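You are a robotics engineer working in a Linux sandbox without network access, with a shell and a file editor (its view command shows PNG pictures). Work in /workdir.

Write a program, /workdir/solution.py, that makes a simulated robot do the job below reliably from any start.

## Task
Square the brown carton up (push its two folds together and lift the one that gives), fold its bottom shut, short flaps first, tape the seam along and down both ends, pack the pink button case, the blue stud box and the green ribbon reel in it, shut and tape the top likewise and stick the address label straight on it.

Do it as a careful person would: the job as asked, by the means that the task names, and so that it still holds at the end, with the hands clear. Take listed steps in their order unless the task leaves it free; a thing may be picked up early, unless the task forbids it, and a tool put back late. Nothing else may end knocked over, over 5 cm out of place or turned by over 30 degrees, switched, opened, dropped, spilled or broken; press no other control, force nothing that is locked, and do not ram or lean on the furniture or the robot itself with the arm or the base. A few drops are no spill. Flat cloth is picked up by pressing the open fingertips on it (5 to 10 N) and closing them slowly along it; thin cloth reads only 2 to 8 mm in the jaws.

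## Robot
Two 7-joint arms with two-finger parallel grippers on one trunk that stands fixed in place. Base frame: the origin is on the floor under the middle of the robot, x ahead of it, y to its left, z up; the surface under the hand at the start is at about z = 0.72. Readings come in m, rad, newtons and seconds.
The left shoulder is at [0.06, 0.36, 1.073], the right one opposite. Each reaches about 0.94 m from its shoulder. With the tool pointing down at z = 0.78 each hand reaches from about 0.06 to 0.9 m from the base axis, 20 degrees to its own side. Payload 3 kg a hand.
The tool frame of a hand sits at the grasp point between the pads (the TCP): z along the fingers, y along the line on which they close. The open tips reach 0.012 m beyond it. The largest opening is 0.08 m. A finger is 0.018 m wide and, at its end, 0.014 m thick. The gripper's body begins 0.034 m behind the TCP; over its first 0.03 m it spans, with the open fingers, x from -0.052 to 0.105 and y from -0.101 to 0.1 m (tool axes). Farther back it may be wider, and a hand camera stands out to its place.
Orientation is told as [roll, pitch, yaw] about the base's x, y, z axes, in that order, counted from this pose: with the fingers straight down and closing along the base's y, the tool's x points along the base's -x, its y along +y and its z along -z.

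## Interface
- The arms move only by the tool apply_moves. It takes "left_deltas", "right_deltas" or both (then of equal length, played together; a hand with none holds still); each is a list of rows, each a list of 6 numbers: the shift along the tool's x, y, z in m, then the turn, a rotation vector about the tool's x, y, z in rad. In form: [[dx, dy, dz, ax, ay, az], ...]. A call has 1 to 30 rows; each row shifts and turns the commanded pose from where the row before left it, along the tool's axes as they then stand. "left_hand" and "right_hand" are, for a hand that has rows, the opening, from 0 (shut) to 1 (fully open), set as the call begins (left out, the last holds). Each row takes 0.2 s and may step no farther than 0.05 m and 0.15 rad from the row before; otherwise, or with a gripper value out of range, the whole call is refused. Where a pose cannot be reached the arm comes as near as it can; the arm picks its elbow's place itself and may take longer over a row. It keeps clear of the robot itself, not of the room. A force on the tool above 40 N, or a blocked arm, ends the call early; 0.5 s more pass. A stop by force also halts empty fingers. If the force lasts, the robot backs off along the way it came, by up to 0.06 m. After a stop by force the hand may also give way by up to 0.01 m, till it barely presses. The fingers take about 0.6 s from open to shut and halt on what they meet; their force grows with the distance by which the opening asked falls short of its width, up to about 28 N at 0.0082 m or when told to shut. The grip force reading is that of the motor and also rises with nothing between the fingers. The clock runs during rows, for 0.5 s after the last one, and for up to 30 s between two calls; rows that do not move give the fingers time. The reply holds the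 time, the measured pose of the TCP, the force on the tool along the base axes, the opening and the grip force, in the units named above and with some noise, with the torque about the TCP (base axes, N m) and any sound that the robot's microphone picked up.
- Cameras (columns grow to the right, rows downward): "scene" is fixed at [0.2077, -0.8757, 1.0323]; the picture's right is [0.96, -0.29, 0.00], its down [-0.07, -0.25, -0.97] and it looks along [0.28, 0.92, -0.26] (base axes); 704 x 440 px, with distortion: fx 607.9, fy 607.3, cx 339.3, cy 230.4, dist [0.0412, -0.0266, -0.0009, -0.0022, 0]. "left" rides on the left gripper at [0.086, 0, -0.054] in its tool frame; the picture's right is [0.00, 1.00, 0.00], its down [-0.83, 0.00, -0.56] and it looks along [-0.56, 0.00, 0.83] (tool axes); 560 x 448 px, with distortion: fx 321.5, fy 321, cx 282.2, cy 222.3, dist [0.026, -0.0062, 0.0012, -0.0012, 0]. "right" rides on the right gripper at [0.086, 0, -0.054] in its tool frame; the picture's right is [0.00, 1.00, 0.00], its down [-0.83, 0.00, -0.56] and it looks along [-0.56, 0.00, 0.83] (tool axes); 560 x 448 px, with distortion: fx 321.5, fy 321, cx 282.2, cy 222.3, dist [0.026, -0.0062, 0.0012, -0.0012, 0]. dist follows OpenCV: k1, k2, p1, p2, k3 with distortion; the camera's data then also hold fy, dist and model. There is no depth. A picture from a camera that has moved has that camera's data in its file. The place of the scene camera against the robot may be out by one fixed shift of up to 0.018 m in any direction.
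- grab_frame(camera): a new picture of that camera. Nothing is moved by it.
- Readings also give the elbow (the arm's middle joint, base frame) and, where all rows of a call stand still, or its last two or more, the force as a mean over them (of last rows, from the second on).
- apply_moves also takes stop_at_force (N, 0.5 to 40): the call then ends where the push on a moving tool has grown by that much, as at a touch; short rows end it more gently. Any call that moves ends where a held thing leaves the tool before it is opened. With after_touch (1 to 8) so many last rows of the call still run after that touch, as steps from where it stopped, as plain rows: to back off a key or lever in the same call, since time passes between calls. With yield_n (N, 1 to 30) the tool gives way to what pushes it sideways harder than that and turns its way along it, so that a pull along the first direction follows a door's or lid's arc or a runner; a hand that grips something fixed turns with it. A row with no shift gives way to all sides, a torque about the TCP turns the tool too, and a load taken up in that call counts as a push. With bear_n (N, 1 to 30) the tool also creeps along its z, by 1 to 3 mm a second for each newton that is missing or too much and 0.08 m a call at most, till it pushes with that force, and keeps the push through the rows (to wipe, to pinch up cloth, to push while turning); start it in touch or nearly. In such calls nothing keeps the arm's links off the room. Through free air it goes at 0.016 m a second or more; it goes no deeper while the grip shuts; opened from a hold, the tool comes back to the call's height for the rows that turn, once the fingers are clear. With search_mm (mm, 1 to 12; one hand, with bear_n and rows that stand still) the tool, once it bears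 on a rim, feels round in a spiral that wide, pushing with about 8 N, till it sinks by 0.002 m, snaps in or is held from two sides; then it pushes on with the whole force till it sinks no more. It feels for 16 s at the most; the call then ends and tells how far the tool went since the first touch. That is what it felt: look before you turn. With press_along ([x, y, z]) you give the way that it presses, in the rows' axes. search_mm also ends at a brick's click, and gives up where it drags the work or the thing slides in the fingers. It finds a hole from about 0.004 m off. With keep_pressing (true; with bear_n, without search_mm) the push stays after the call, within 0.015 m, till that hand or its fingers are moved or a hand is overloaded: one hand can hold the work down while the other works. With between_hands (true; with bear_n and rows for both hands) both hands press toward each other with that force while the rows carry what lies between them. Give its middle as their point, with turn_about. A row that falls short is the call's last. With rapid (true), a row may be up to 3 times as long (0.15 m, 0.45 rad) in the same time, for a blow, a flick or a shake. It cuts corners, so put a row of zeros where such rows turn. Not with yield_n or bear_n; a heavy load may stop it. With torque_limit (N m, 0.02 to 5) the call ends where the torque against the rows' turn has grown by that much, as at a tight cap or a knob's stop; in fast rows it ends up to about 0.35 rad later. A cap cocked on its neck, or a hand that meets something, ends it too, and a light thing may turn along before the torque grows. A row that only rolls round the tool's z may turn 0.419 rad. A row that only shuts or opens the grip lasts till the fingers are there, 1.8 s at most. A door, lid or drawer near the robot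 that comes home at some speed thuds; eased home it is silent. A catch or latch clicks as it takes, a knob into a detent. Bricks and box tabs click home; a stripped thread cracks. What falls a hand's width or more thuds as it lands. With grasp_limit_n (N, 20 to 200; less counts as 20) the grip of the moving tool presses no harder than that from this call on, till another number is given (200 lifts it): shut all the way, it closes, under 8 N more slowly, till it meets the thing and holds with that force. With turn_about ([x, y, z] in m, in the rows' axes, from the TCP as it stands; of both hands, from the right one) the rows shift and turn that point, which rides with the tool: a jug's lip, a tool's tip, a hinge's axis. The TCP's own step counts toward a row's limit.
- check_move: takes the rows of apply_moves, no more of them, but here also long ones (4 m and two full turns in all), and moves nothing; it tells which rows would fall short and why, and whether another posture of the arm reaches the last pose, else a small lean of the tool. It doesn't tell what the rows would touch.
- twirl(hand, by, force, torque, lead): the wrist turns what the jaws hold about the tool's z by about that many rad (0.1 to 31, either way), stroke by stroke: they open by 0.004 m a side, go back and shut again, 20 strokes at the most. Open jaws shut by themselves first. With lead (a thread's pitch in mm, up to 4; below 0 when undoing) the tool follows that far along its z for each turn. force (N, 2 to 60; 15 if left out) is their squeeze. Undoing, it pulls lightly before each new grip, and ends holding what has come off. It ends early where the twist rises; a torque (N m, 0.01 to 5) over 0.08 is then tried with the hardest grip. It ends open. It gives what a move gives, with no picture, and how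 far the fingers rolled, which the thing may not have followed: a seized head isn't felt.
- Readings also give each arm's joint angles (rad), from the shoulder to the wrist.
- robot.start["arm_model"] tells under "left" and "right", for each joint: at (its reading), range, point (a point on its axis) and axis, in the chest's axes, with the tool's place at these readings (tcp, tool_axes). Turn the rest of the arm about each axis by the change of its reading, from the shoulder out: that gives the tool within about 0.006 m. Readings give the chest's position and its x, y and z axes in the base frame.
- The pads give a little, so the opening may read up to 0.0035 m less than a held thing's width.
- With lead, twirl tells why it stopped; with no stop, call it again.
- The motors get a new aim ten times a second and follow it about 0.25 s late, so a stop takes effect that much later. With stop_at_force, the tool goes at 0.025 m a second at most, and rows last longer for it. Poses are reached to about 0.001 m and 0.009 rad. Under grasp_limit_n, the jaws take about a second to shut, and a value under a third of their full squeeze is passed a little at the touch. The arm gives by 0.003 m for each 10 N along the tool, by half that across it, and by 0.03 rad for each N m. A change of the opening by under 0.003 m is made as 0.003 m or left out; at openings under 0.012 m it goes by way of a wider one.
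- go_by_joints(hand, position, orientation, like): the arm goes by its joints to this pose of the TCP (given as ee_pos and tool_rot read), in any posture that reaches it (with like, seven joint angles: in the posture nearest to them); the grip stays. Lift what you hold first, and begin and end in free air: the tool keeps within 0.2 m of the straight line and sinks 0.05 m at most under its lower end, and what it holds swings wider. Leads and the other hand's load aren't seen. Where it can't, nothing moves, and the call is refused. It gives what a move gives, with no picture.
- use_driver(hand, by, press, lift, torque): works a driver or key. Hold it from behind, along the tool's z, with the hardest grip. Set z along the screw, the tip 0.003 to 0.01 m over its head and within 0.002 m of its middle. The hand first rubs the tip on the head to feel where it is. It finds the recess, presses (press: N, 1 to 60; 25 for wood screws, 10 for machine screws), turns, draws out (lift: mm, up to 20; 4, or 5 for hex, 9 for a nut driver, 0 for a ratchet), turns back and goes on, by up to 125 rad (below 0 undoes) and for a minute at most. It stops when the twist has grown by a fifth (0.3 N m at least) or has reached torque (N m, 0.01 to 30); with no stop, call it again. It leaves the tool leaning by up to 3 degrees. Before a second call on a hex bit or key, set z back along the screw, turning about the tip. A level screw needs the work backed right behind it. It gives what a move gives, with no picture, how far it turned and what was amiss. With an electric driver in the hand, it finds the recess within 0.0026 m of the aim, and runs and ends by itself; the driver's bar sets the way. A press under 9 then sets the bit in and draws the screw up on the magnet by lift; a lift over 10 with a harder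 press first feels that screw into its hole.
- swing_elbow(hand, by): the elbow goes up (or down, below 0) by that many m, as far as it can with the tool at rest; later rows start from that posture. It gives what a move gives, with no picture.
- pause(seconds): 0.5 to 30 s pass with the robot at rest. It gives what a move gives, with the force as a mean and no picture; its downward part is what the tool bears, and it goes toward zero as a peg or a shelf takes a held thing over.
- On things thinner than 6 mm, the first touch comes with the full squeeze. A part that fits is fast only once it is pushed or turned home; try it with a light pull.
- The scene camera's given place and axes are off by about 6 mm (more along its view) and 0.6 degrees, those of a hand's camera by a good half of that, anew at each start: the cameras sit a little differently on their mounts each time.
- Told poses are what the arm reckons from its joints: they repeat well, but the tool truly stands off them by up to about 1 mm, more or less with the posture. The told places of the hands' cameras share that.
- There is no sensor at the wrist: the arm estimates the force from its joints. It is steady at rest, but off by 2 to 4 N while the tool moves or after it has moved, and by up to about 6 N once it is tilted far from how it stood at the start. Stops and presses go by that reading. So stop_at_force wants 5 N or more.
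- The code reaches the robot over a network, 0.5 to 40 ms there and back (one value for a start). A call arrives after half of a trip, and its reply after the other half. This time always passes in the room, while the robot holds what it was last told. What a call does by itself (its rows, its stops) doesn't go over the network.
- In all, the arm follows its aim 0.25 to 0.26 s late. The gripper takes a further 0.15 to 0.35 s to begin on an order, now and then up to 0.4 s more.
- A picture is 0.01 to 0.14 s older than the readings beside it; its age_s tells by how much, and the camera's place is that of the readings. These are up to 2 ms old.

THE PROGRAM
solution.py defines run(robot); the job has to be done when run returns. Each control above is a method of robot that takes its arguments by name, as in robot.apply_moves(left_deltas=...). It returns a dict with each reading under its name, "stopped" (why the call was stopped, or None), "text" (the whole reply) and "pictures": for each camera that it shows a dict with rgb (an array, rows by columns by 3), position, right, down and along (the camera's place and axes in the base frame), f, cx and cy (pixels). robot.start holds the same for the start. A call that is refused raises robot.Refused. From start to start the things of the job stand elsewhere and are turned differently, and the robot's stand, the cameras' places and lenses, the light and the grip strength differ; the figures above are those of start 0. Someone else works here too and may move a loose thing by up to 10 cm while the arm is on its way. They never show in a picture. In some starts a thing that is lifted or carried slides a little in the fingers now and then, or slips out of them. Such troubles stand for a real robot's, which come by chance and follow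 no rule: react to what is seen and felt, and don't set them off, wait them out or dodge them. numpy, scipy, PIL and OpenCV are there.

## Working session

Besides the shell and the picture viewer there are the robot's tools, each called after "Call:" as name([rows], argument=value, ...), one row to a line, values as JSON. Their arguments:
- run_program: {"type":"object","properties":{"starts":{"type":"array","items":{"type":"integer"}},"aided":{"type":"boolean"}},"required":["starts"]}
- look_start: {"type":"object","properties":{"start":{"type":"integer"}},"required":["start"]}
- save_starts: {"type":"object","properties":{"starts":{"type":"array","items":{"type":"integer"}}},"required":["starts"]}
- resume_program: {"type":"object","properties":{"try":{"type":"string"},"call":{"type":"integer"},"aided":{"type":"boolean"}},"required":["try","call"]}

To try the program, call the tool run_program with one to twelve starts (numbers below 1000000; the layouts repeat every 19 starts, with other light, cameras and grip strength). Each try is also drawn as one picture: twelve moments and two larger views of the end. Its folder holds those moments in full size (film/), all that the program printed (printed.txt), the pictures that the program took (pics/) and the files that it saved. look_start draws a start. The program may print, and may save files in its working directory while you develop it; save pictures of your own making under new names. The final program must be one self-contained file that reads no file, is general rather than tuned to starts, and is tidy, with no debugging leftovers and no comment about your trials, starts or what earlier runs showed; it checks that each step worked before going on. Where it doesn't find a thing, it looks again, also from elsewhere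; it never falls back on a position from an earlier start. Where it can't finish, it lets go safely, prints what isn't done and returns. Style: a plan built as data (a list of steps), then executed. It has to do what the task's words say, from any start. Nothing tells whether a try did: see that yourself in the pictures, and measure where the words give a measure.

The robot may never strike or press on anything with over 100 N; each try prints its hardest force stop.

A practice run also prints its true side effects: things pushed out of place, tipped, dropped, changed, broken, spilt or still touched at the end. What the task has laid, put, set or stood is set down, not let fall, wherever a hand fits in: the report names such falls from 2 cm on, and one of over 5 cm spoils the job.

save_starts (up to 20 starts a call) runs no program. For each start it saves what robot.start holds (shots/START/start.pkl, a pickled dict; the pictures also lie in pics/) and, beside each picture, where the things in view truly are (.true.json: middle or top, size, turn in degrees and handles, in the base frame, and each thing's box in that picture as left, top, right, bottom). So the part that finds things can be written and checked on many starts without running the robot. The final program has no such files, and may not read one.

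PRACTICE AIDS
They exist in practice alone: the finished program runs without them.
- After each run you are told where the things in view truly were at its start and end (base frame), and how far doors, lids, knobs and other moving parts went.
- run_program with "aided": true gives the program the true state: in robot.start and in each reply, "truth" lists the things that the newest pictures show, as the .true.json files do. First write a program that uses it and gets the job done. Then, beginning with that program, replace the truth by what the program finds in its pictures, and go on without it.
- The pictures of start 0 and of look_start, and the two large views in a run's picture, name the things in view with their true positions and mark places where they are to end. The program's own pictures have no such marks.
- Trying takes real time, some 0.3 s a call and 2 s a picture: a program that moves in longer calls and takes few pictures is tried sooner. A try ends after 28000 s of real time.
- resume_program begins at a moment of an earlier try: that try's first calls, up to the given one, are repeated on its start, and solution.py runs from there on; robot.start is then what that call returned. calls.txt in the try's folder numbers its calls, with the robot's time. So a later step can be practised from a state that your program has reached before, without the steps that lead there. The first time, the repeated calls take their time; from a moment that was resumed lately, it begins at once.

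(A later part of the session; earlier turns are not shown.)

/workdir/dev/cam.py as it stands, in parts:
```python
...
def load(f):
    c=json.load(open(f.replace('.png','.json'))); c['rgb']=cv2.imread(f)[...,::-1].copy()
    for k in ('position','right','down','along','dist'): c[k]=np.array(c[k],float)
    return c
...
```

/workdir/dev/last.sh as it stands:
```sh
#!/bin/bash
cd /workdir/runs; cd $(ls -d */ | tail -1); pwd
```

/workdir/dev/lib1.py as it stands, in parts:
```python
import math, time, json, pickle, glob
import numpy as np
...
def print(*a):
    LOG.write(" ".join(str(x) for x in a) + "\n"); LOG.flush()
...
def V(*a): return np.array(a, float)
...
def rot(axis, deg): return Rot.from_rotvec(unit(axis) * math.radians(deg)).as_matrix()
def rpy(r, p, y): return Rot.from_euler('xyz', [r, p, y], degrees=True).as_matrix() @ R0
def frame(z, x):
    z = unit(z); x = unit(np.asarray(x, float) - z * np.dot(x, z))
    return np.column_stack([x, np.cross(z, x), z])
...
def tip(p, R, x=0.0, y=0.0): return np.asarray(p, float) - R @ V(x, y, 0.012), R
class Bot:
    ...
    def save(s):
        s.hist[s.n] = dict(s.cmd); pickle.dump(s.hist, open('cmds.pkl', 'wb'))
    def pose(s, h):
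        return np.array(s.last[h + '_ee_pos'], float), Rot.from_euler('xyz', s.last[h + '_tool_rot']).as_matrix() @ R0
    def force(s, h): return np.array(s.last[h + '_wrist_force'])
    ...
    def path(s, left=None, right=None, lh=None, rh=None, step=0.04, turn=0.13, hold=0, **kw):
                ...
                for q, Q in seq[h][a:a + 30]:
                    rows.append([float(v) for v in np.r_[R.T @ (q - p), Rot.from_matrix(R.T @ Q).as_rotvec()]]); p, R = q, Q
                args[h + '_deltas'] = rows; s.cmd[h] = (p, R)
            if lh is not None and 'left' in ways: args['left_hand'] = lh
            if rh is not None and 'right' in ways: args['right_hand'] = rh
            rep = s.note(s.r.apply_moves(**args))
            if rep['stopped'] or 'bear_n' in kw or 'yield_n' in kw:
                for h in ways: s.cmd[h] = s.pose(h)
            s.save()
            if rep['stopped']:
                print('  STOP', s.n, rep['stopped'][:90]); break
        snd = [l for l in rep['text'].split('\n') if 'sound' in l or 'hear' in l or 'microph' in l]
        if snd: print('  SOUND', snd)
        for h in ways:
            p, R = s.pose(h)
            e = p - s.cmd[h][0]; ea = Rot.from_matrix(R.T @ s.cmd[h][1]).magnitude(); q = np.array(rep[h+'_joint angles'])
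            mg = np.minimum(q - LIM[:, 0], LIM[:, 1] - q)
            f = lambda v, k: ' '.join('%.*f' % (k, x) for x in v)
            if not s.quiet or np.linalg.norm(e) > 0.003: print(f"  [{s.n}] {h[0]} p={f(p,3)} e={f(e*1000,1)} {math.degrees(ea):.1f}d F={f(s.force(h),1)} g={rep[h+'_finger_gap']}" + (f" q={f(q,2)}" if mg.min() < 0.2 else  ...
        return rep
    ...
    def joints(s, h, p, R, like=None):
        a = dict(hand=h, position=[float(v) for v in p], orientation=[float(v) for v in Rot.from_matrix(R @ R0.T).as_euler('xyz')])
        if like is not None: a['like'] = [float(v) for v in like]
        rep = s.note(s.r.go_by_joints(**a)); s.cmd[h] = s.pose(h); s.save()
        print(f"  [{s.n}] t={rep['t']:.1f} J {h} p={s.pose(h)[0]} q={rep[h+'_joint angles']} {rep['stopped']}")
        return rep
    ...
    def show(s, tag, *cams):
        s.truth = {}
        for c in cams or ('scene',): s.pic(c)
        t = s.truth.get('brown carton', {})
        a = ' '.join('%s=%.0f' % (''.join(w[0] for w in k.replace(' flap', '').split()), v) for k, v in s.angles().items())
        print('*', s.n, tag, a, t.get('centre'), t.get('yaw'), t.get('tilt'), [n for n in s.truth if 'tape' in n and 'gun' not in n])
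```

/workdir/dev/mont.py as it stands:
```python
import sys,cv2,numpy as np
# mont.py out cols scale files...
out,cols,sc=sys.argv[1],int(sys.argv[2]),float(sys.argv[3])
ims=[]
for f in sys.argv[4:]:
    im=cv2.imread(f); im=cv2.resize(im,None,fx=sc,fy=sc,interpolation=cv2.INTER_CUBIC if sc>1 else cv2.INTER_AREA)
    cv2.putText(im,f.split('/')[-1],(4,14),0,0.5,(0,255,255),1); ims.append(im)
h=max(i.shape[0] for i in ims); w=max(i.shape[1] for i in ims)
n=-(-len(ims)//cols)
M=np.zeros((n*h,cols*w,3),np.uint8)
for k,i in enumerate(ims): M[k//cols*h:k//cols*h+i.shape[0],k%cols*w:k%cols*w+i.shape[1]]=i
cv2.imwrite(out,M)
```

```bash
cd /workdir/dev; cat >> lib1.py <<'EOF'

def palm(point, n, e, lean, cam=1, off=0.0):
    """fingertips on a wall: n into the wall, e up in the wall, wrist leaning toward e"""
    l = math.radians(lean); k = e * math.cos(l) + n * math.sin(l); s = 0.009 * np.sign(lean)
    return tip(point + s * (e - k) - n * off, frame(n * math.cos(l) - e * math.sin(l), cam * k))
def box_pose(b):
    """centre of the wall tube and its axes (x toward the top, y toward the left wall, z toward the back wall)"""
    T = b.truth; g = lambda n, k='centre': np.array(T['brown carton ' + n][k])
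    print({n[13:]: (t['centre'], t.get('axis')) for n, t in T.items() if n.startswith('brown carton') and 'wall' in n})
EOF
cat > e7.py <<'EOF'
def run(robot):
    b = Bot(robot, (17, 59))
    c0 = V(0.364, -0.1045, 0.7935); R0c = rot(Z, 3)
    c1 = V(0.40, -0.10, 0.72 + 0.118)
    a, s, ph = -0.008, 0.03, -40
    def both(c, R, off):
        e = R @ rot(Y, ph) @ Z
        return [palm(c + R @ V(a, sg * 0.1085, s), -sg * R[:, 1], e, 45, 1, off) for sg in (1, -1)]
    def seq(L): return dict(left=[x[0] for x in L], right=[x[1] for x in L])
    up = lambda d: V(0, 0, d)
    l, r = both(c0 + up(0.12), R0c, 0.03)
    b.joints('left', l[0], l[1], like=[0.3, 0.2, 0.3, 2.5, 1.6, 0.5, 0]); b.joints('right', r[0], r[1], like=[0.1, 0.1, 0, 2.7, 1.6, 1.0, -0.5])
    b.path(**seq([both(c0, R0c, 0.02)]), lh=0.4, rh=0.4); b.show('at', 'left', 'right', 'scene')
    b.path(**seq([both(c0, R0c, -0.003)]), step=0.004, hold=1); b.show('sq', 'left', 'right', 'scene')
    b.path(**seq([both(c0 + up(0.04), R0c, -0.003)]), step=0.01, hold=1); b.show('up', 'left', 'right', 'scene')
    b.path(**seq([both((c0 + up(0.05)) * (1 - f) + (c1 + up(0.03)) * f + up(0.03 * math.sin(math.pi * f)), rot(Z, 3 * (1 - f)) @ rot(Y, 90 * f), -0.003) for f in np.linspace(0, 1, 19)]), hold=1); b.show('turned', 'left', 'right', 'scene')
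    b.path(**seq([both(c1 + up(0.001), rot(Y, 90), -0.003)]), step=0.005, hold=1); b.show('down', 'left', 'right', 'scene')
    b.path(**seq([both(c1 + up(0.001), rot(Y, 90), 0.02)]), step=0.005, hold=1); b.show('off', 'left', 'right', 'scene')
    b.path(**seq([both(c1 + up(0.12), rot(Y, 90), 0.06)]), hold=1); b.show('away', 'left', 'right', 'scene')
EOF
cat lib1.py e7.py > ../solution.py
```

```text
(no output)
```

Call:
resume_program(try="017_start8", call=59, aided=true)

```text
start 8: the program ran to its end; ended at 91 s after 30 calls; force stops 1, the hardest at 49 N; side effects: none; picture: runs/018_start8/film.png
truly, at the start (base frame, m): brown carton middle [0.363, -0.041, 0.722], turned -88.0 degrees; pink button case middle [0.306, 0.15, 0.735], turned 86.0 degrees; brown carton inside top [0.321, -0.042, 0.793], turned -88.0 degrees; blue stud box middle [0.434, 0.137, 0.736], turned -11.0 degrees; green ribbon reel middle [0.577, -0.101, 0.734], turned -7.0 degrees; address label middle [0.553, 0.198, 0.795], turned -106.0 degrees; label feeder middle [0.578, 0.191, 0.757], turned -106.0 degrees; brown carton back top flap middle [0.452, -0.177, 0.731], turned to 0.0 degrees (shut 90.0, open 0.0); leaflet middle [0.743, -0.11, 0.853], turned -90.0 degrees; brown carton back wall middle [0.368, -0.181, 0.731], turned to 178.0 degrees (shut 90.0, open 0.0); brown carton front top flap middle [0.447, -0.038, 0.722], turned to 0.0 degrees (shut 90.0, open 0.0); brown carton left top flap middle [0.441, -0.003, 0.728], turned to 0.0 degrees (shut 90.0, open 0.0); red tape gun middle [0.467, -0.401, 0.749], turned 3.0 degrees; brown carton left wall middle [0.362, -0.006, 0.728], turned to 2.0 degrees (shut 90.0, open 0.0); brown carton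 back bottom flap middle [0.285, -0.184, 0.731], turned to 0.0 degrees (shut 90.0, open 0.0); brown carton front bottom flap middle [0.279, -0.044, 0.722], turned to 0.0 degrees (shut 90.0, open 0.0)
truly, at the end (base frame, m): brown carton middle [0.364, -0.097, 0.722], turned -88.0 degrees; pink button case middle [0.301, 0.167, 0.735], turned 93.0 degrees; blue stud box middle [0.436, 0.146, 0.736], turned -21.0 degrees; green ribbon reel middle [0.577, -0.101, 0.734], turned -7.0 degrees; address label middle [0.553, 0.198, 0.795], turned -106.0 degrees; brown carton back top flap middle [0.449, -0.125, 0.862], turned to 0.0 degrees (shut 90.0, open 0.0); brown carton right top flap middle [0.448, -0.217, 0.791], turned to 0.0 degrees (shut 90.0, open 0.0); brown carton back wall middle [0.365, -0.128, 0.862], turned to 103.0 degrees (shut 90.0, open 0.0); brown carton right wall middle [0.368, -0.219, 0.792], turned to 77.0 degrees (shut 90.0, open 0.0); brown carton left top flap middle [0.441, -0.003, 0.792], turned to -0.0 degrees (shut 90.0, open 0.0); brown carton left wall middle [0.361, -0.006, 0.792], turned to 77.0 degrees (shut 90.0, open 0.0); brown carton back bottom flap middle [0.281, -0.131, 0.862], turned to 0.0 degrees (shut 90.0, open 0.0); brown carton right bottom flap middle [0.288, -0.222, 0.791], turned to -0.0 degrees (shut 90.0, open 0.0); red tape gun middle [0.467, -0.401, 0.749], turned 3.0 degrees; brown carton left bottom flap middle [0.281, -0.008, 0.792], turned to -0.0 degrees (shut 90.0, open 0.0); label feeder middle [0.578, 0.191, 0.757], turned -106.0 degrees
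truly, parts that move: brown carton back top flap turns from 90 (shut) to 0 (open) degrees: 0 at the start, 0 to 0 on the way, 0 at the end; brown carton back wall turns from 90 (shut) to 0 (open) degrees: 178 at the start, 45 to 178 on the way, 103 at the end; brown carton front top flap turns from 90 (shut) to 0 (open) degrees: 0 at the start, 0 to 0.4 on the way, 0.4 at the end; brown carton left top flap turns from 90 (shut) to 0 (open) degrees: 0 at the start, 0 to 0 on the way, -0 at the end; brown carton left wall turns from 90 (shut) to 0 (open) degrees: 2 at the start, 2 to 135 on the way, 77 at the end; brown carton back bottom flap turns from 90 (shut) to 0 (open) degrees: 0 at the start, 0 to 0 on the way, 0 at the end; brown carton front bottom flap turns from 90 (shut) to 0 (open) degrees: 0 at the start, 0 to 0.1 on the way, 0.1 at the end; brown carton right wall turns from 90 (shut) to 0 (open) degrees: 79.2 at the start, 77 to 135 on the way, 77 at the end
```

```bash
cd /workdir; d=$(bash dev/last.sh); cat $d/log.txt; python3 dev/mont.py /tmp/m.png 3 0.7 $(ls $d/pics/*_scene.png | tail -6)
```

```text
  [60] t=70.5 J left p=[0.3412 0.0476 0.9518] q=[-0.22, -0.719, 1.29, 2.862, 2.585, 0.649, 0.208] None
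  [61] t=75.2 J right p=[ 0.3571 -0.2584  0.9522] q=[1.236, -1.143, -1.267, 2.862, 2.314, -0.262, -1.248] None
  [62] l p=0.342 0.042 0.869 e=0.7 3.9 37.1 0.2d F=3.1 -3.4 2.0 g=0.032 q=-0.59 -0.74 1.74 2.82 2.86 0.83 0.06
  [62] r p=0.357 -0.251 0.863 e=0.4 -2.8 30.5 0.1d F=1.2 -1.8 2.6 g=0.032 q=1.43 -0.95 -1.64 2.86 2.19 0.05 -1.34
* 65 at bb=0 bt=0 bw=94 fb=0 ft=0 lb=-0 lt=-0 lw=86 rb=-0 rt=-0 rw=86 [0.365, -0.099, 0.722] -88.0 0 []
  [66] l p=0.343 0.019 0.870 e=0.8 4.0 37.6 0.3d F=2.5 -2.5 2.1 g=0.032 q=-0.55 -0.96 1.80 2.77 2.86 0.85 0.31
  [66] r p=0.356 -0.228 0.862 e=0.4 -2.7 29.8 0.3d F=0.5 -2.7 1.9 g=0.032 q=1.51 -0.85 -1.64 2.87 2.29 0.16 -1.36
* 69 sq bb=0 bt=0 bw=93 fb=0 ft=0 lb=-0 lt=-0 lw=87 rb=-0 rt=-0 rw=87 [0.364, -0.097, 0.722] -88.0 0 []
  [70] l p=0.343 0.019 0.909 e=0.8 3.8 37.1 0.2d F=2.7 -2.8 1.5 g=0.032 q=-0.44 -0.92 1.64 2.80 2.73 0.78 0.35
  [70] r p=0.355 -0.228 0.901 e=-0.3 -2.6 29.5 0.3d F=1.8 -2.2 2.0 g=0.032 q=1.38 -0.91 -1.43 2.89 2.33 0.04 -1.30
* 73 up bb=0 bt=0 bw=94 fb=0 ft=0 lb=-0 lt=-0 lw=86 rb=-0 rt=-0 rw=86 [0.364, -0.097, 0.722] -88.0 0 []
  [74] l p=0.439 0.025 0.920 e=0.3 4.4 36.8 0.4d F=1.6 -2.5 -0.2 g=0.032
  [74] r p=0.439 -0.223 0.913 e=0.5 -2.8 29.9 0.2d F=1.5 4.2 1.6 g=0.032
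* 77 turned bb=0 bt=0 bw=94 ft=0 lb=-0 lt=-0 lw=86 rb=-0 rt=-0 rw=86 [0.364, -0.097, 0.722] -88.0 0 []
  [78] l p=0.439 0.025 0.891 e=0.7 4.3 36.9 0.4d F=2.9 -2.0 0.4 g=0.032
  [78] r p=0.440 -0.223 0.886 e=1.4 -3.1 31.7 0.5d F=4.3 4.0 5.2 g=0.0316
* 81 down bb=0 bt=0 bw=94 ft=0 lb=-0 lt=-0 lw=86 rb=-0 rt=0 rw=86 [0.364, -0.097, 0.722] -88.0 0 []
  [82] l p=0.439 0.048 0.891 e=0.4 4.3 37.2 0.4d F=3.5 -3.2 -1.6 g=0.032
  [82] r p=0.439 -0.246 0.884 e=0.6 -3.0 30.2 0.3d F=4.9 5.5 0.0 g=0.032
* 85 off bb=0 bt=0 bw=103 ft=0 lb=-0 lt=-0 lw=77 rb=-0 rt=0 rw=77 [0.364, -0.097, 0.722] -88.0 0 []
  [86] l p=0.439 0.087 1.010 e=0.7 3.8 37.2 0.4d F=2.2 -2.5 -0.9 g=0.032
  [86] r p=0.438 -0.286 1.003 e=-0.2 -3.0 29.5 0.1d F=2.8 4.2 1.1 g=0.032
* 89 away bb=0 bt=0 bw=103 lb=-0 lt=-0 lw=77 rb=-0 rt=0 rw=77 [0.364, -0.097, 0.722] -88.0 0 []
```

View /tmp/m.png

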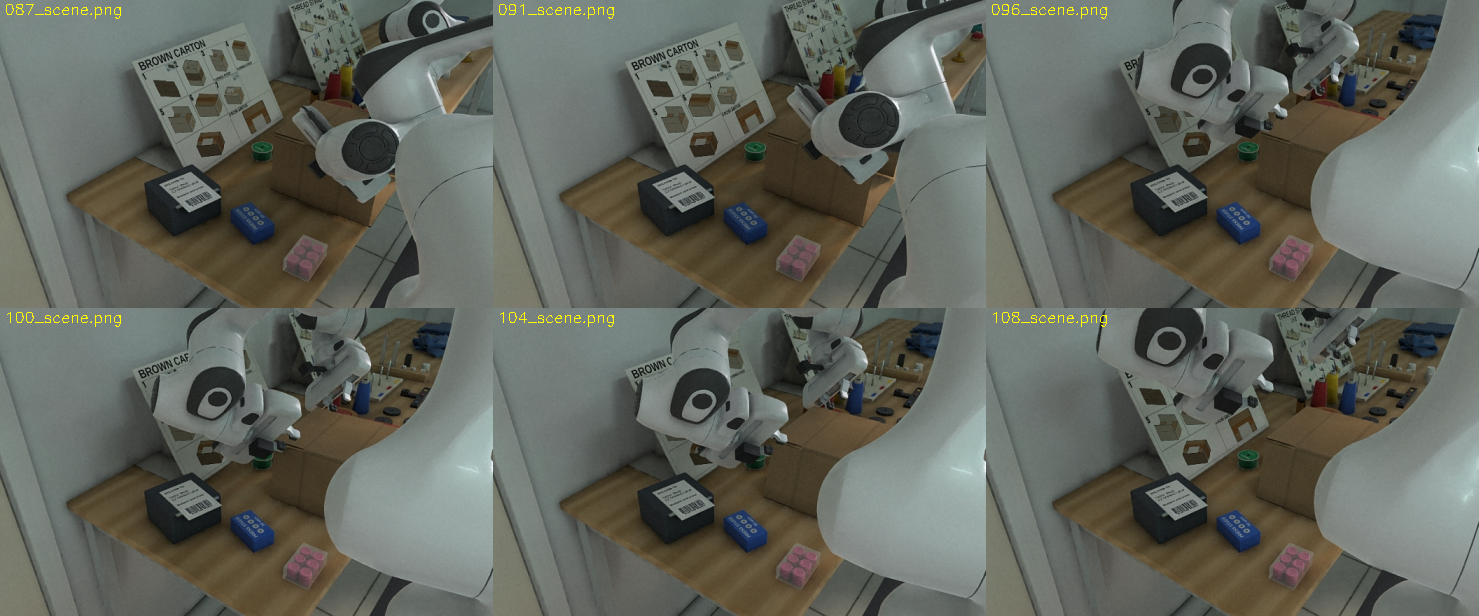

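```bash
cd /workdir; sed -n '60,64p' runs/018_start8/calls.txt; cat > dev/lay.py <<'EOF'
import json, glob, numpy as np
def layout(k):
    T = {}
    for f in sorted(glob.glob('/workdir/shots/%d/pics/*.true.json' % k)):
        t = json.load(open(f))
        for x in (t if isinstance(t, list) else t.get('things', t)): T[x['name']] = x
    return T
if __name__ == '__main__':
  for k in range(19):
    T = layout(k); L = np.array(T['leaflet']['centre'][:2]) if 'leaflet' in T else None
    s = '%2d L=%s' % (k, L)
    for n, a in (('brown carton', 'cart'), ('red tape gun', 'gun'), ('green ribbon reel', 'reel'), ('pink button case', 'pink'), ('blue stud box', 'blue'), ('label feeder', 'feed')):
        if n in T and L is not None: d = np.array(T[n]['centre'][:2]) - L; s += ' %s %4.0f %4.0f %4.0f°' % (a, d[0] * 1000, d[1] * 1000, T[n]['yaw'])
        else: s += ' %s       ?        ' % a
    print(s)
EOF
python3 dev/lay.py
```

```text
60 70.5 s go_by_joints
61 75.2 s go_by_joints
62 76.3 s apply_moves
63 76.4 s grab_frame
64 76.4 s grab_frame
 0 L=None cart       ?         gun       ?         reel       ?         pink       ?         blue       ?         feed       ?        
 1 L=[ 0.793 -0.16 ] cart       ?         gun -289 -270    3° reel -185   62 -102° pink -422  325   65° blue -310  267  115° feed -137  307 -110°
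 2 L=[ 0.73  -0.221] cart       ?         gun -293 -235   14° reel -150  145   78° pink -376  350   -8° blue -270  289  -85° feed -153  324  -94°
 3 L=[ 0.743 -0.26 ] cart -343   91 -107° gun -287 -260    8° reel -145  149  -60° pink -402  290   -7° blue -300  301 -101° feed  -99  310  -71°
 4 L=[ 0.793 -0.16 ] cart -316   69 -113° gun -288 -268    8° reel -136  170  -70° pink -416  351 -152° blue -311  298   89° feed -128  315  -91°
 5 L=None cart       ?         gun       ?         reel       ?         pink       ?         blue       ?         feed       ?        
 6 L=[ 0.743 -0.16 ] cart -307   83  -85° gun -188 -298   -2° reel -136  170  -70° pink -421  320   89° blue -332  268  -97° feed -155  311 -103°
 7 L=None cart       ?         gun       ?         reel       ?         pink       ?         blue       ?         feed       ?        
 8 L=[ 0.743 -0.11 ] cart -380   69  -88° gun -276 -291    3° reel -166    9   -7° pink -437  260   86° blue -309  247  -11° feed -165  301 -106°
 9 L=[ 0.828 -0.256] cart -342  112  -63° gun -294 -234    9° reel -359  398  -72° pink -387  294   51° blue -245  316   79° feed  -99  360  -90°
10 L=None cart       ?         gun       ?         reel       ?         pink       ?         blue       ?         feed       ?        
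11 L=[ 0.843 -0.21 ] cart -355   66  -88° gun -288 -267    9° reel -189  203  152° pink -359  226  172° blue -373  304  172° feed -120  330  -91°
12 L=None cart       ?         gun       ?         reel       ?         pink       ?         blue       ?         feed       ?        
13 L=None cart       ?         gun       ?         reel       ?         pink       ?         blue       ?         feed       ?        
14 L=[ 0.743 -0.21 ] cart -316   90  -90° gun -282 -266   10° reel -153   67  -70° pink -389  365  -18° blue -267  268   97° feed -160  305  -90°
15 L=[ 0.743 -0.31 ] cart -382   78  -86° gun -295 -244   18° reel -169  100  -80° pink -417  286  -61° blue -300  303  131° feed -171  314  -92°
16 L=[ 0.743 -0.16 ] cart -346   55  -84° gun -280 -291    2° reel -166  172  -59° pink -435  266 -179° blue -330  281  164° feed -132  312  -80°
17 L=[ 0.743 -0.21 ] cart       ?         gun -308 -242   11° reel -165   84  -79° pink -439  324   92° blue -323  265    4° feed -117  310  -70°
18 L=[ 0.746 -0.242] cart -370   41  -56° gun -296 -306    5° reel -200  141  -62° pink -383  242  105° blue -296  304  -97° feed -182  306  -90°
```

```bash
cd /workdir/dev; python3 - <<'EOF'
s=open('lib1.py').read()
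s=s.replace("""            s.save()
            if rep['stopped']:""","""            extra = [l for l in rep['text'].split('\\n') if l and not re.match(r'(t|left_|right_|chest|left joints|right joints)[^:]*: [-\\[\\d]', l)]
            if extra and not rep['stopped']:
                print('  TEXT', extra)
                if any('short' in l or 'reach' in l for l in extra):
                    for h in ways: s.cmd[h] = s.pose(h)
            s.save()
            if rep['stopped']:""").replace("import math, time,","import re, math, time,")
s=s.replace("""        snd = [l for l in rep['text'].split('\\n') if 'sound' in l or 'hear' in l or 'microph' in l]
        if snd: print('  SOUND', snd)
""","")
open('lib1.py','w').write(s)
EOF
cat > e7.py <<'EOF'
def run(robot):
    b = Bot(robot, (17, 59))
    c0 = V(0.364, -0.1045, 0.7935); R0c = rot(Z, 3)
    c1 = V(0.43, -0.10, 0.72 + 0.118)
    a, s, ph = -0.012, 0.015, -12
    def both(c, R, off):
        e = R @ rot(Y, ph) @ Z
        return [palm(c + R @ V(a, sg * 0.1085, s), -sg * R[:, 1], e, 45, 1, off) for sg in (1, -1)]
    def seq(L): return dict(left=[x[0] for x in L], right=[x[1] for x in L])
    up = lambda d: V(0, 0, d)
    l, r = both(c0 + up(0.12), R0c, 0.03)
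    b.joints('left', l[0], l[1], like=[0.3, 0.2, 0.3, 2.5, 1.6, 0.5, 0]); b.joints('right', r[0], r[1], like=[0.1, 0.1, 0, 2.7, 1.6, 1.0, -0.5])
    b.path(**seq([both(c0, R0c, 0.02)]), lh=0.4, rh=0.4)
    b.path(**seq([both(c0, R0c, -0.003)]), step=0.004, hold=1); b.show('sq', 'left', 'scene')
    b.path(**seq([both(c0 + up(0.04), R0c, -0.003)]), step=0.01, hold=1); b.show('up', 'left', 'scene')
    b.path(**seq([both((c0 + up(0.05)) * (1 - f) + (c1 + up(0.03)) * f + up(0.03 * math.sin(math.pi * f)), rot(Z, 3 * (1 - f)) @ rot(Y, 90 * f), -0.003) for f in np.linspace(0, 1, 19)]), hold=1); b.show('turned', 'left', 'scene')
    b.path(**seq([both(c1 + up(0.001), rot(Y, 90), -0.003)]), step=0.005, hold=1); b.show('down', 'left', 'scene')
    b.path(**seq([both(c1 + up(0.001), rot(Y, 90), 0.02)]), step=0.005, hold=1); b.show('off', 'left', 'scene')
    b.path(**seq([both(c1 + up(0.12), rot(Y, 90), 0.06)]), hold=1); b.show('away', 'left', 'right', 'scene')
EOF
cat lib1.py e7.py > ../solution.py
```

```text
(no output)
```

Call:
resume_program(try="017_start8", call=59, aided=true)

```text
start 8: the program ran to its end; ended at 87 s after 22 calls; force stops 0; side effects: none; picture: runs/019_start8/film.png
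truly, at the start (base frame, m): brown carton middle [0.363, -0.041, 0.722], turned -88.0 degrees; pink button case middle [0.306, 0.15, 0.735], turned 86.0 degrees; brown carton inside top [0.321, -0.042, 0.793], turned -88.0 degrees; blue stud box middle [0.434, 0.137, 0.736], turned -11.0 degrees; green ribbon reel middle [0.577, -0.101, 0.734], turned -7.0 degrees; address label middle [0.553, 0.198, 0.795], turned -106.0 degrees; label feeder middle [0.578, 0.191, 0.757], turned -106.0 degrees; brown carton back top flap middle [0.452, -0.177, 0.731], turned to 0.0 degrees (shut 90.0, open 0.0); leaflet middle [0.743, -0.11, 0.853], turned -90.0 degrees; brown carton back wall middle [0.368, -0.181, 0.731], turned to 178.0 degrees (shut 90.0, open 0.0); brown carton front top flap middle [0.447, -0.038, 0.722], turned to 0.0 degrees (shut 90.0, open 0.0); brown carton left top flap middle [0.441, -0.003, 0.728], turned to 0.0 degrees (shut 90.0, open 0.0); red tape gun middle [0.467, -0.401, 0.749], turned 3.0 degrees; brown carton left wall middle [0.362, -0.006, 0.728], turned to 2.0 degrees (shut 90.0, open 0.0); brown carton back bottom flap middle [0.285, -0.184, 0.731], turned to 0.0 degrees (shut 90.0, open 0.0); brown carton front bottom flap middle [0.279, -0.044, 0.722], turned to 0.0 degrees (shut 90.0, open 0.0)
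truly, at the end (base frame, m): brown carton middle [0.303, -0.105, 0.722], turned -86.0 degrees; pink button case middle [0.301, 0.167, 0.735], turned 93.0 degrees; blue stud box middle [0.436, 0.146, 0.736], turned -21.0 degrees; green ribbon reel middle [0.577, -0.101, 0.734], turned -7.0 degrees; address label middle [0.553, 0.198, 0.795], turned -106.0 degrees; brown carton back top flap middle [0.391, -0.16, 0.852], turned to 0.1 degrees (shut 90.0, open 0.0); brown carton right top flap middle [0.392, -0.237, 0.786], turned to -0.0 degrees (shut 90.0, open 0.0); brown carton back wall middle [0.307, -0.165, 0.852], turned to 115.6 degrees (shut 90.0, open 0.0); brown carton left top flap middle [0.378, -0.023, 0.788], turned to -0.5 degrees (shut 90.0, open 0.0); brown carton right wall middle [0.312, -0.242, 0.786], turned to 64.4 degrees (shut 90.0, open 0.0); red tape gun middle [0.467, -0.401, 0.749], turned 3.0 degrees; brown carton left wall middle [0.298, -0.029, 0.788], turned to 64.4 degrees (shut 90.0, open 0.0); label feeder middle [0.578, 0.191, 0.757], turned -106.0 degrees; brown carton back bottom flap middle [0.223, -0.171, 0.852], turned to 0.1 degrees (shut 90.0, open 0.0); brown carton right bottom flap middle [0.232, -0.246, 0.786], turned to 1.2 degrees (shut 90.0, open 0.0); brown carton front top flap middle [0.387, -0.1, 0.722], turned to 0.9 degrees (shut 90.0, open 0.0)
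truly, parts that move: brown carton back top flap turns from 90 (shut) to 0 (open) degrees: 0 at the start, 0 to 0.1 on the way, 0.1 at the end; brown carton back wall turns from 90 (shut) to 0 (open) degrees: 178 at the start, 93.7 to 178 on the way, 115.6 at the end; brown carton front top flap turns from 90 (shut) to 0 (open) degrees: 0 at the start, 0 to 5.2 on the way, 0.9 at the end; brown carton left top flap turns from 90 (shut) to 0 (open) degrees: 0 at the start, -1.4 to 0 on the way, -0.5 at the end; brown carton left wall turns from 90 (shut) to 0 (open) degrees: 2 at the start, 2 to 86.3 on the way, 64.4 at the end; brown carton back bottom flap turns from 90 (shut) to 0 (open) degrees: 0 at the start, 0 to 0.1 on the way, 0.1 at the end; brown carton front bottom flap turns from 90 (shut) to 0 (open) degrees: 0 at the start, 0 to 0.1 on the way, 0.1 at the end; brown carton right wall turns from 90 (shut) to 0 (open) degrees: 86.3 at the start, 51.3 to 86.3 on the way, 64.4 at the end
```

```bash
cd /workdir; d=$(bash dev/last.sh); cat $d/log.txt; python3 dev/mont.py /tmp/m.png 3 0.7 $(ls $d/pics/*_scene.png | tail -6)
```

```text
  [60] t=69.8 J left p=[0.3416 0.0477 0.9395] q=[0.717, -0.216, 0.141, 2.765, 2.002, 0.386, 0.513] None
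  [61] t=72.0 J right p=[ 0.3575 -0.2586  0.9396] q=[-0.422, -0.518, 0.449, 2.986, 1.302, 1.079, 0.464] None
  TEXT ['stops so far: 1, the hardest at 49 N']
  [62] l p=0.343 0.039 0.819 e=0.6 0.8 -0.5 0.3d F=2.4 -0.8 -1.7 g=0.032
  [62] r p=0.357 -0.248 0.819 e=-0.4 0.3 -0.4 0.3d F=1.8 -0.3 3.1 g=0.032 q=-0.42 0.07 0.51 2.88 1.61 0.74 -0.01
  TEXT ['stops so far: 1, the hardest at 49 N']
  [63] l p=0.344 0.018 0.819 e=0.5 3.4 -0.5 0.4d F=1.5 3.0 -0.8 g=0.032
  [63] r p=0.356 -0.228 0.819 e=0.2 -2.7 -0.5 0.4d F=4.0 -7.6 0.9 g=0.032 q=-0.38 0.08 0.55 2.87 1.69 0.72 -0.01
* 65 sq bb=0 bt=0 bw=94 fb=0 ft=0 lb=-0 lt=-0 lw=86 rb=-0 rw=86 [0.365, -0.098, 0.722] -86.0 0 []
  TEXT ['stops so far: 1, the hardest at 49 N']
  [66] l p=0.344 0.016 0.859 e=0.5 1.0 -0.1 0.2d F=2.8 -0.6 0.6 g=0.032
  [66] r p=0.356 -0.226 0.859 e=0.1 -0.6 -0.6 0.3d F=1.5 -2.2 1.4 g=0.032 q=-0.36 -0.13 0.55 2.93 1.60 0.81 0.18
* 68 up bb=0 bt=0 bw=105 fb=0 ft=0 lb=-0 lt=-0 lw=75 rb=-0 rw=75 [0.366, -0.086, 0.733] -85.0 6 []
  TEXT ['stops so far: 1, the hardest at 49 N']
  [69] l p=0.456 0.021 0.882 e=0.5 0.7 -0.0 0.3d F=2.9 -2.4 1.6 g=0.032 q=0.35 0.65 -0.02 1.93 1.12 1.68 1.92
  [69] r p=0.457 -0.221 0.882 e=0.7 -0.4 -0.4 0.4d F=3.0 5.3 0.7 g=0.032 q=-0.43 0.65 0.41 2.04 0.62 1.67 1.91
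* 71 turned bb=0 bt=0 bw=124 fb=0 ft=5 lb=-0 lt=-1 lw=56 rb=2 rw=56 [0.357, -0.052, 0.821] -77.0 60 []
  TEXT ['stops so far: 1, the hardest at 49 N']
  [72] l p=0.456 0.021 0.853 e=0.3 0.7 -0.1 0.3d F=2.2 -2.6 -1.6 g=0.032 q=0.35 0.72 -0.02 1.90 1.12 1.66 1.88
  [72] r p=0.456 -0.220 0.853 e=0.3 0.1 -0.4 0.3d F=3.8 6.8 1.7 g=0.032 q=-0.41 0.72 0.39 2.01 0.61 1.64 1.89
* 74 down bb=0 bt=0 bw=129 fb=0 ft=3 lb=-0 lt=-1 lw=51 rb=1 rw=51 [0.36, -0.052, 0.822] -78.0 60 []
  TEXT ['stops so far: 1, the hardest at 49 N']
  [75] l p=0.456 0.044 0.854 e=0.3 0.7 0.6 0.2d F=3.8 -4.7 1.7 g=0.032
  [75] r p=0.456 -0.244 0.853 e=0.5 -0.3 -0.3 0.2d F=2.8 6.3 1.2 g=0.032 q=-0.45 0.72 0.38 2.01 0.57 1.66 1.88
* 77 off bb=0 bt=0 bw=116 ft=1 lt=-0 lw=64 rb=1 rt=-0 rw=64 [0.303, -0.105, 0.722] -86.0 0 []
  TEXT ['stops so far: 1, the hardest at 49 N']
  [78] l p=0.456 0.083 0.973 e=-0.3 0.1 0.8 0.3d F=3.7 -2.1 -1.1 g=0.032 q=0.27 0.42 -0.07 2.05 1.04 1.80 1.98
  [78] r p=0.456 -0.283 0.972 e=0.3 0.3 -0.1 0.2d F=2.3 7.4 0.8 g=0.032 q=-0.53 0.45 0.38 2.05 0.61 1.89 1.94
* 81 away bb=0 bt=0 bw=116 ft=1 lt=-0 lw=64 rb=1 rt=-0 rw=64 [0.303, -0.105, 0.722] -86.0 0 []
```

View /tmp/m.png

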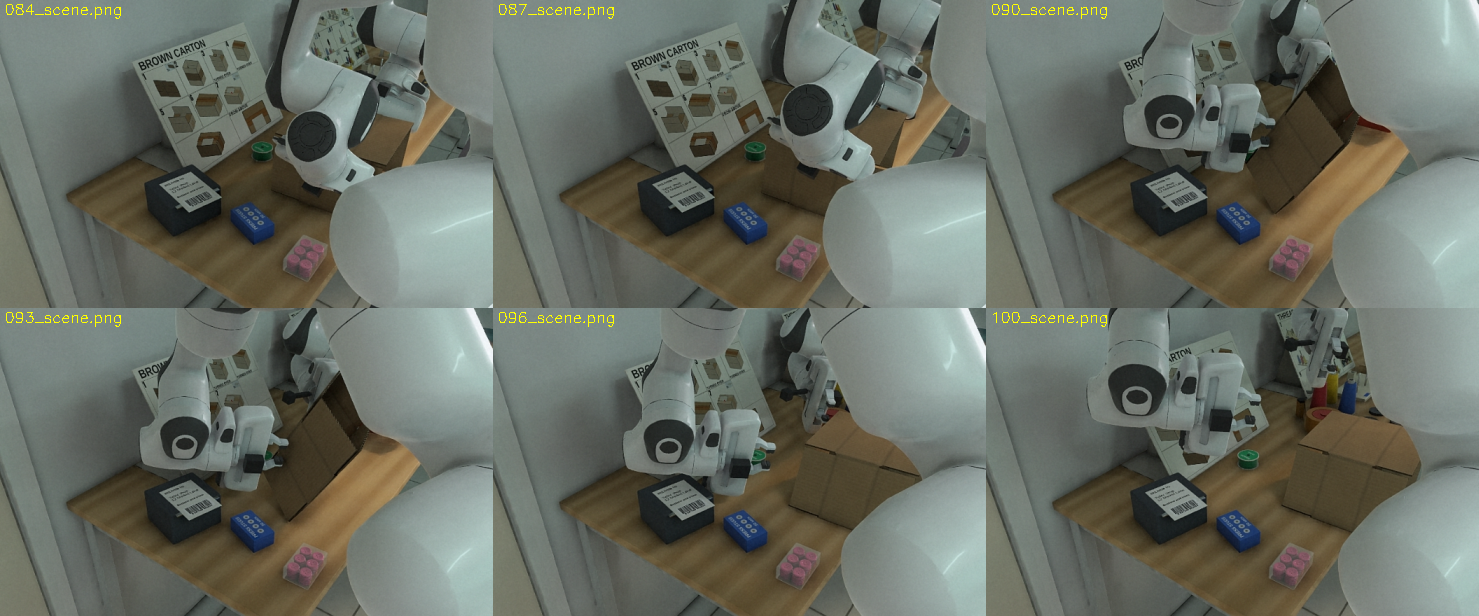

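```bash
cd /workdir/dev; sed -i "s/if l and not re.match/if l and 'stops so far' not in l and not re.match/" lib1.py
cat > e7.py <<'EOF'
def run(robot):
    b = Bot(robot, (19, 62))
    c0 = V(0.364, -0.1045, 0.7935); R0c = rot(Z, 3)
    a, s, ph = -0.012, 0.015, -12
    def both(c, R, off):
        e = R @ rot(Y, ph) @ Z
        return [palm(c + R @ V(a, sg * 0.1085, s), -sg * R[:, 1], e, 45, 1, off) for sg in (1, -1)]
    def seq(L): return dict(left=[x[0] for x in L], right=[x[1] for x in L])
    up = lambda d: V(0, 0, d)
    for off in (0.002, -0.002, -0.007):
        b.path(**seq([both(c0, R0c, off)]), step=0.004, hold=1); b.show(off, 'left', 'right'); box_pose(b)
    for h in (0.004, 0.01, 0.02, 0.02):
        b.path(**seq([both(c0 + up(h), R0c, -0.007)]), step=0.003, hold=4); b.show(h, 'left', 'right', 'scene'); box_pose(b)
EOF
cat lib1.py e7.py > ../solution.py
```

```text
(no output)
```

Call:
resume_program(try="019_start8", call=62, aided=true)

```text
start 8: the program ran to its end; ended at 85 s after 25 calls; force stops 0; side effects: carton right is still touched; carton left is still touched; picture: runs/020_start8/film.png
truly, at the start (base frame, m): brown carton middle [0.363, -0.041, 0.722], turned -88.0 degrees; pink button case middle [0.306, 0.15, 0.735], turned 86.0 degrees; brown carton inside top [0.321, -0.042, 0.793], turned -88.0 degrees; blue stud box middle [0.434, 0.137, 0.736], turned -11.0 degrees; green ribbon reel middle [0.577, -0.101, 0.734], turned -7.0 degrees; address label middle [0.553, 0.198, 0.795], turned -106.0 degrees; label feeder middle [0.578, 0.191, 0.757], turned -106.0 degrees; brown carton back top flap middle [0.452, -0.177, 0.731], turned to 0.0 degrees (shut 90.0, open 0.0); leaflet middle [0.743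, -0.11, 0.853], turned -90.0 degrees; brown carton back wall middle [0.368, -0.181, 0.731], turned to 178.0 degrees (shut 90.0, open 0.0); brown carton front top flap middle [0.447, -0.038, 0.722], turned to 0.0 degrees (shut 90.0, open 0.0); brown carton left top flap middle [0.441, -0.003, 0.728], turned to 0.0 degrees (shut 90.0, open 0.0); red tape gun middle [0.467, -0.401, 0.749], turned 3.0 degrees; brown carton left wall middle [0.362, -0.006, 0.728], turned to 2.0 degrees (shut 90.0, open 0.0); brown carton back bottom flap middle [0.285, -0.184, 0.731], turned to 0.0 degrees (shut 90.0, open 0.0); brown carton front bottom flap middle [0.279, -0.044, 0.722], turned to 0.0 degrees (shut 90.0, open 0.0)
truly, at the end (base frame, m): brown carton middle [0.367, -0.077, 0.74], turned -84.0 degrees; pink button case middle [0.301, 0.167, 0.735], turned 93.0 degrees; blue stud box middle [0.436, 0.146, 0.736], turned -21.0 degrees; green ribbon reel middle [0.577, -0.101, 0.734], turned -7.0 degrees; address label middle [0.553, 0.198, 0.795], turned -106.0 degrees; brown carton left wall middle [0.357, 0.01, 0.792], turned to 64.6 degrees (shut 90.0, open 0.0); brown carton right bottom flap middle [0.301, -0.208, 0.826], turned to -0.0 degrees (shut 90.0, open 0.0); brown carton left bottom flap middle [0.278, 0.001, 0.792], turned to -0.0 degrees (shut 90.0, open 0.0); brown carton left top flap middle [0.437, 0.018, 0.792], turned to -0.0 degrees (shut 90.0, open 0.0); brown carton back wall middle [0.371, -0.113, 0.878], turned to 115.4 degrees (shut 90.0, open 0.0); brown carton back bottom flap middle [0.288, -0.122, 0.878], turned to 0.0 degrees (shut 90.0, open 0.0); brown carton front bottom flap middle [0.284, -0.086, 0.74], turned to 0.1 degrees (shut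 90.0, open 0.0); brown carton back top flap middle [0.454, -0.104, 0.878], turned to 0.0 degrees (shut 90.0, open 0.0); brown carton front top flap middle [0.45, -0.068, 0.74], turned to 0.2 degrees (shut 90.0, open 0.0); label feeder middle [0.578, 0.191, 0.757], turned -106.0 degrees; leaflet middle [0.743, -0.11, 0.853], turned -90.0 degrees
truly, parts that move: brown carton back top flap turns from 90 (shut) to 0 (open) degrees: 0 at the start, 0 to 0 on the way, 0 at the end; brown carton back wall turns from 90 (shut) to 0 (open) degrees: 178 at the start, 93.6 to 178 on the way, 115.4 at the end; brown carton front top flap turns from 90 (shut) to 0 (open) degrees: 0 at the start, 0 to 0.2 on the way, 0.2 at the end; brown carton left top flap turns from 90 (shut) to 0 (open) degrees: 0 at the start, 0 to 0 on the way, -0 at the end; brown carton left wall turns from 90 (shut) to 0 (open) degrees: 2 at the start, 2 to 86.4 on the way, 64.6 at the end; brown carton back bottom flap turns from 90 (shut) to 0 (open) degrees: 0 at the start, 0 to 0 on the way, 0 at the end; brown carton front bottom flap turns from 90 (shut) to 0 (open) degrees: 0 at the start, 0 to 0.1 on the way, 0.1 at the end; brown carton right wall turns from 90 (shut) to 0 (open) degrees: 86.3 at the start, 65.2 to 86.4 on the way, 65.2 at the end
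```

```bash
cd /workdir; d=$(bash dev/last.sh); cut -c1-260 $d/log.txt; python3 dev/mont.py /tmp/m.png 4 0.65 $(ls $d/pics/*_left.png | tail -7| sed -n '1p;3p;5p;7p') $(ls $d/pics/*_right.png | tail -7| sed -n '1p;3p;5p;7p')
```

```text
  [63] l p=0.344 0.021 0.819 e=0.7 0.8 -0.1 0.2d F=2.2 -1.7 -0.5 g=0.032
  [63] r p=0.356 -0.231 0.819 e=0.1 -0.8 -0.6 0.3d F=2.6 -1.5 2.4 g=0.032 q=-0.38 0.08 0.54 2.87 1.67 0.72 -0.01
* 65 0.002 bb=0 bt=0 bw=94 fb=0 ft=0 lb=-0 lt=-0 lw=86 rb=-0 rw=86 [0.365, -0.099, 0.722] -88.0 0 []
{'right wall': ([0.369, -0.21, 0.793], [-1.0, -0.04, 0.0]), 'left wall': ([0.36, 0.003, 0.794], [-1.0, -0.04, 0.0]), 'back wall': ([0.365, -0.108, 0.865], [-1.0, -0.04, 0.0])}
  [66] l p=0.344 0.018 0.819 e=0.1 2.5 -0.4 0.3d F=-0.1 2.0 -0.2 g=0.032
  [66] r p=0.356 -0.228 0.819 e=0.4 -1.7 -0.4 0.4d F=0.5 -5.8 0.9 g=0.032 q=-0.38 0.08 0.55 2.87 1.68 0.72 -0.01
* 68 -0.002 bb=0 bt=0 bw=94 fb=0 ft=0 lb=-0 lt=-0 lw=86 rb=-0 rw=86 [0.364, -0.098, 0.722] -86.0 0 []
{'left wall': ([0.357, 0.004, 0.794], [-1.0, -0.06, 0.0]), 'right wall': ([0.371, -0.209, 0.793], [-1.0, -0.06, 0.0]), 'back wall': ([0.364, -0.106, 0.865], [-1.0, -0.06, 0.0])}
  [69] l p=0.343 0.012 0.819 e=-0.2 0.9 -0.3 0.2d F=2.1 -0.4 1.3 g=0.032
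  [69] r p=0.356 -0.222 0.819 e=0.1 -0.4 -0.4 0.3d F=2.2 -2.7 1.9 g=0.032 q=-0.36 0.08 0.56 2.87 1.71 0.71 -0.01
* 71 -0.007 bb=0 bt=0 bw=114 fb=0 ft=0 lb=-0 lt=-0 lw=66 rb=-0 rw=66 [0.367, -0.087, 0.742] -84.0 11 []
{'right wall': ([0.378, -0.206, 0.833], [-1.0, -0.1, 0.0]), 'left wall': ([0.358, 0.002, 0.792], [-1.0, -0.1, 0.0]), 'back wall': ([0.369, -0.117, 0.883], [-1.0, -0.1, 0.0])}
  [72] l p=0.344 0.012 0.823 e=0.4 1.0 -0.3 0.2d F=2.0 -0.9 0.9 g=0.032
  [72] r p=0.356 -0.221 0.823 e=0.2 0.0 -0.4 0.3d F=2.1 -2.8 -0.9 g=0.032 q=-0.36 0.06 0.56 2.87 1.70 0.72 0.01
* 75 0.004 bb=0 bt=0 bw=115 fb=0 ft=0 lb=-0 lt=-0 lw=65 rb=-0 rw=65 [0.367, -0.084, 0.742] -84.0 11 []
{'right wall': ([0.379, -0.205, 0.831], [-0.99, -0.1, 0.0]), 'left wall': ([0.358, 0.004, 0.792], [-0.99, -0.1, 0.0]), 'back wall': ([0.37, -0.116, 0.881], [-0.99, -0.1, 0.0])}
  [76] l p=0.344 0.012 0.829 e=0.7 0.9 -0.2 0.2d F=2.5 -0.3 0.9 g=0.032
  [76] r p=0.356 -0.222 0.829 e=0.0 -0.6 -0.3 0.3d F=1.8 -1.4 0.0 g=0.032 q=-0.36 0.03 0.56 2.88 1.68 0.74 0.04
* 79 0.01 bb=0 bt=0 bw=115 fb=0 ft=0 lb=-0 lt=-0 lw=65 rb=-0 [0.367, -0.081, 0.741] -84.0 10 []
{'left wall': ([0.358, 0.006, 0.792], [-0.99, -0.1, 0.0]), 'back wall': ([0.37, -0.116, 0.88], [-0.99, -0.1, 0.0])}
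  [80] l p=0.344 0.012 0.839 e=0.5 1.1 -0.7 0.2d F=0.1 -0.1 -0.5 g=0.032
  [80] r p=0.356 -0.223 0.839 e=0.2 -1.1 -0.2 0.3d F=3.0 -1.2 0.3 g=0.032 q=-0.36 -0.03 0.56 2.90 1.66 0.76 0.09
* 83 0.02 bb=0 bt=0 bw=115 fb=0 ft=0 lb=-0 lt=-0 lw=65 rb=-0 [0.367, -0.077, 0.74] -84.0 10 []
{'left wall': ([0.357, 0.01, 0.792], [-0.99, -0.11, 0.0]), 'back wall': ([0.371, -0.113, 0.878], [-0.99, -0.11, 0.0])}
  [84] l p=0.344 0.012 0.839 e=0.6 1.1 -0.7 0.2d F=0.1 0.0 -0.5 g=0.032
  [84] r p=0.356 -0.223 0.839 e=0.2 -1.1 -0.2 0.3d F=3.0 -1.3 0.3 g=0.032 q=-0.36 -0.03 0.56 2.90 1.66 0.76 0.09
* 87 0.02 bb=0 bt=0 bw=115 fb=0 ft=0 lb=-0 lt=-0 lw=65 rb=-0 [0.367, -0.077, 0.74] -84.0 10 []
{'left wall': ([0.357, 0.01, 0.792], [-0.99, -0.11, 0.0]), 'back wall': ([0.371, -0.113, 0.878], [-0.99, -0.11, 0.0])}
```

View /tmp/m.png

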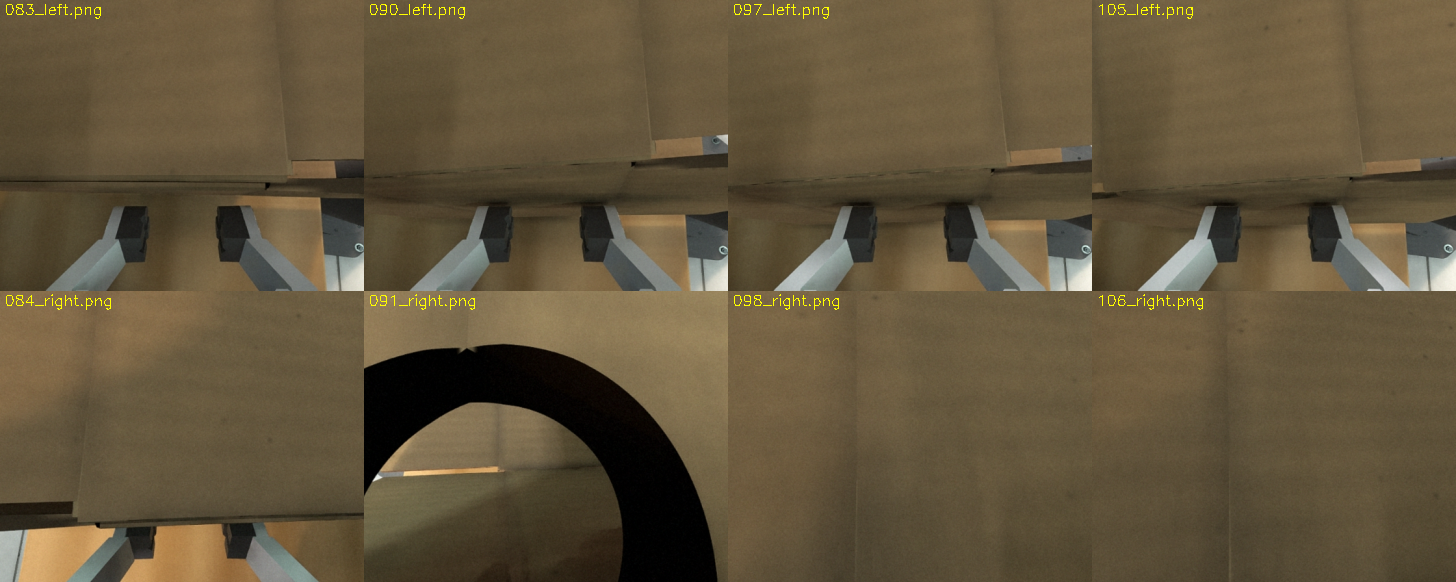

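```bash
cd /workdir/dev; cat > e8.py <<'EOF'
def run(robot):
    b = Bot(robot); b.quiet = True
    top = 0.7325
    Rl = rpy(0, 0, 0)
    b.path(left=[tip(V(0.39, 0.04, 0.85), Rl), tip(V(0.39, 0.04, 0.74), Rl)], right=[tip(V(0.40, -0.2, 0.85), rpy(0, 0, -90))], lh=0, rh=0.0)
    b.path(left=[tip(V(0.39, 0.04, 0.721), Rl)], step=0.003)
    for name, R, x, y, g in (('flat', rpy(0, 0, -90), 0, 0, 0), ('edge20', rot(X, 20) @ rpy(0, 0, -90), -0.009, 0, 0), ('edge45', rot(X, 40) @ rpy(0, 0, -90), -0.009, 0, 0), ('edge20open', rot(X, 20) @ rpy(0, 0, -90), -0.009, 0, 0.4),
                             ('side15', rot(Y, 15) @ rpy(0, 0, -90), 0, 0.014, 0)):
        p = V(0.385, -0.2, top)
        b.path(right=[tip(p + Z * 0.01, R, x, y)], rh=g, hold=4)
        b.path(right=[tip(p - Z * 0.006, R, x, y)], step=0.003, hold=2)
        out = []
        for d in (Y * 0.02, -Y * 0.02, X * 0.02, -X * 0.02):
            b.path(right=[tip(p - Z * 0.006 + d, R, x, y)], step=0.004)
            out.append(b.force('right'))
        print(name, np.array(out).round(1).tolist())
        b.path(right=[tip(p + Z * 0.01, R, x, y)], hold=1); print('   free', b.force('right')); b.show(name, 'right')
EOF
cat lib1.py e8.py > ../solution.py
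```

```text
(no output)
```

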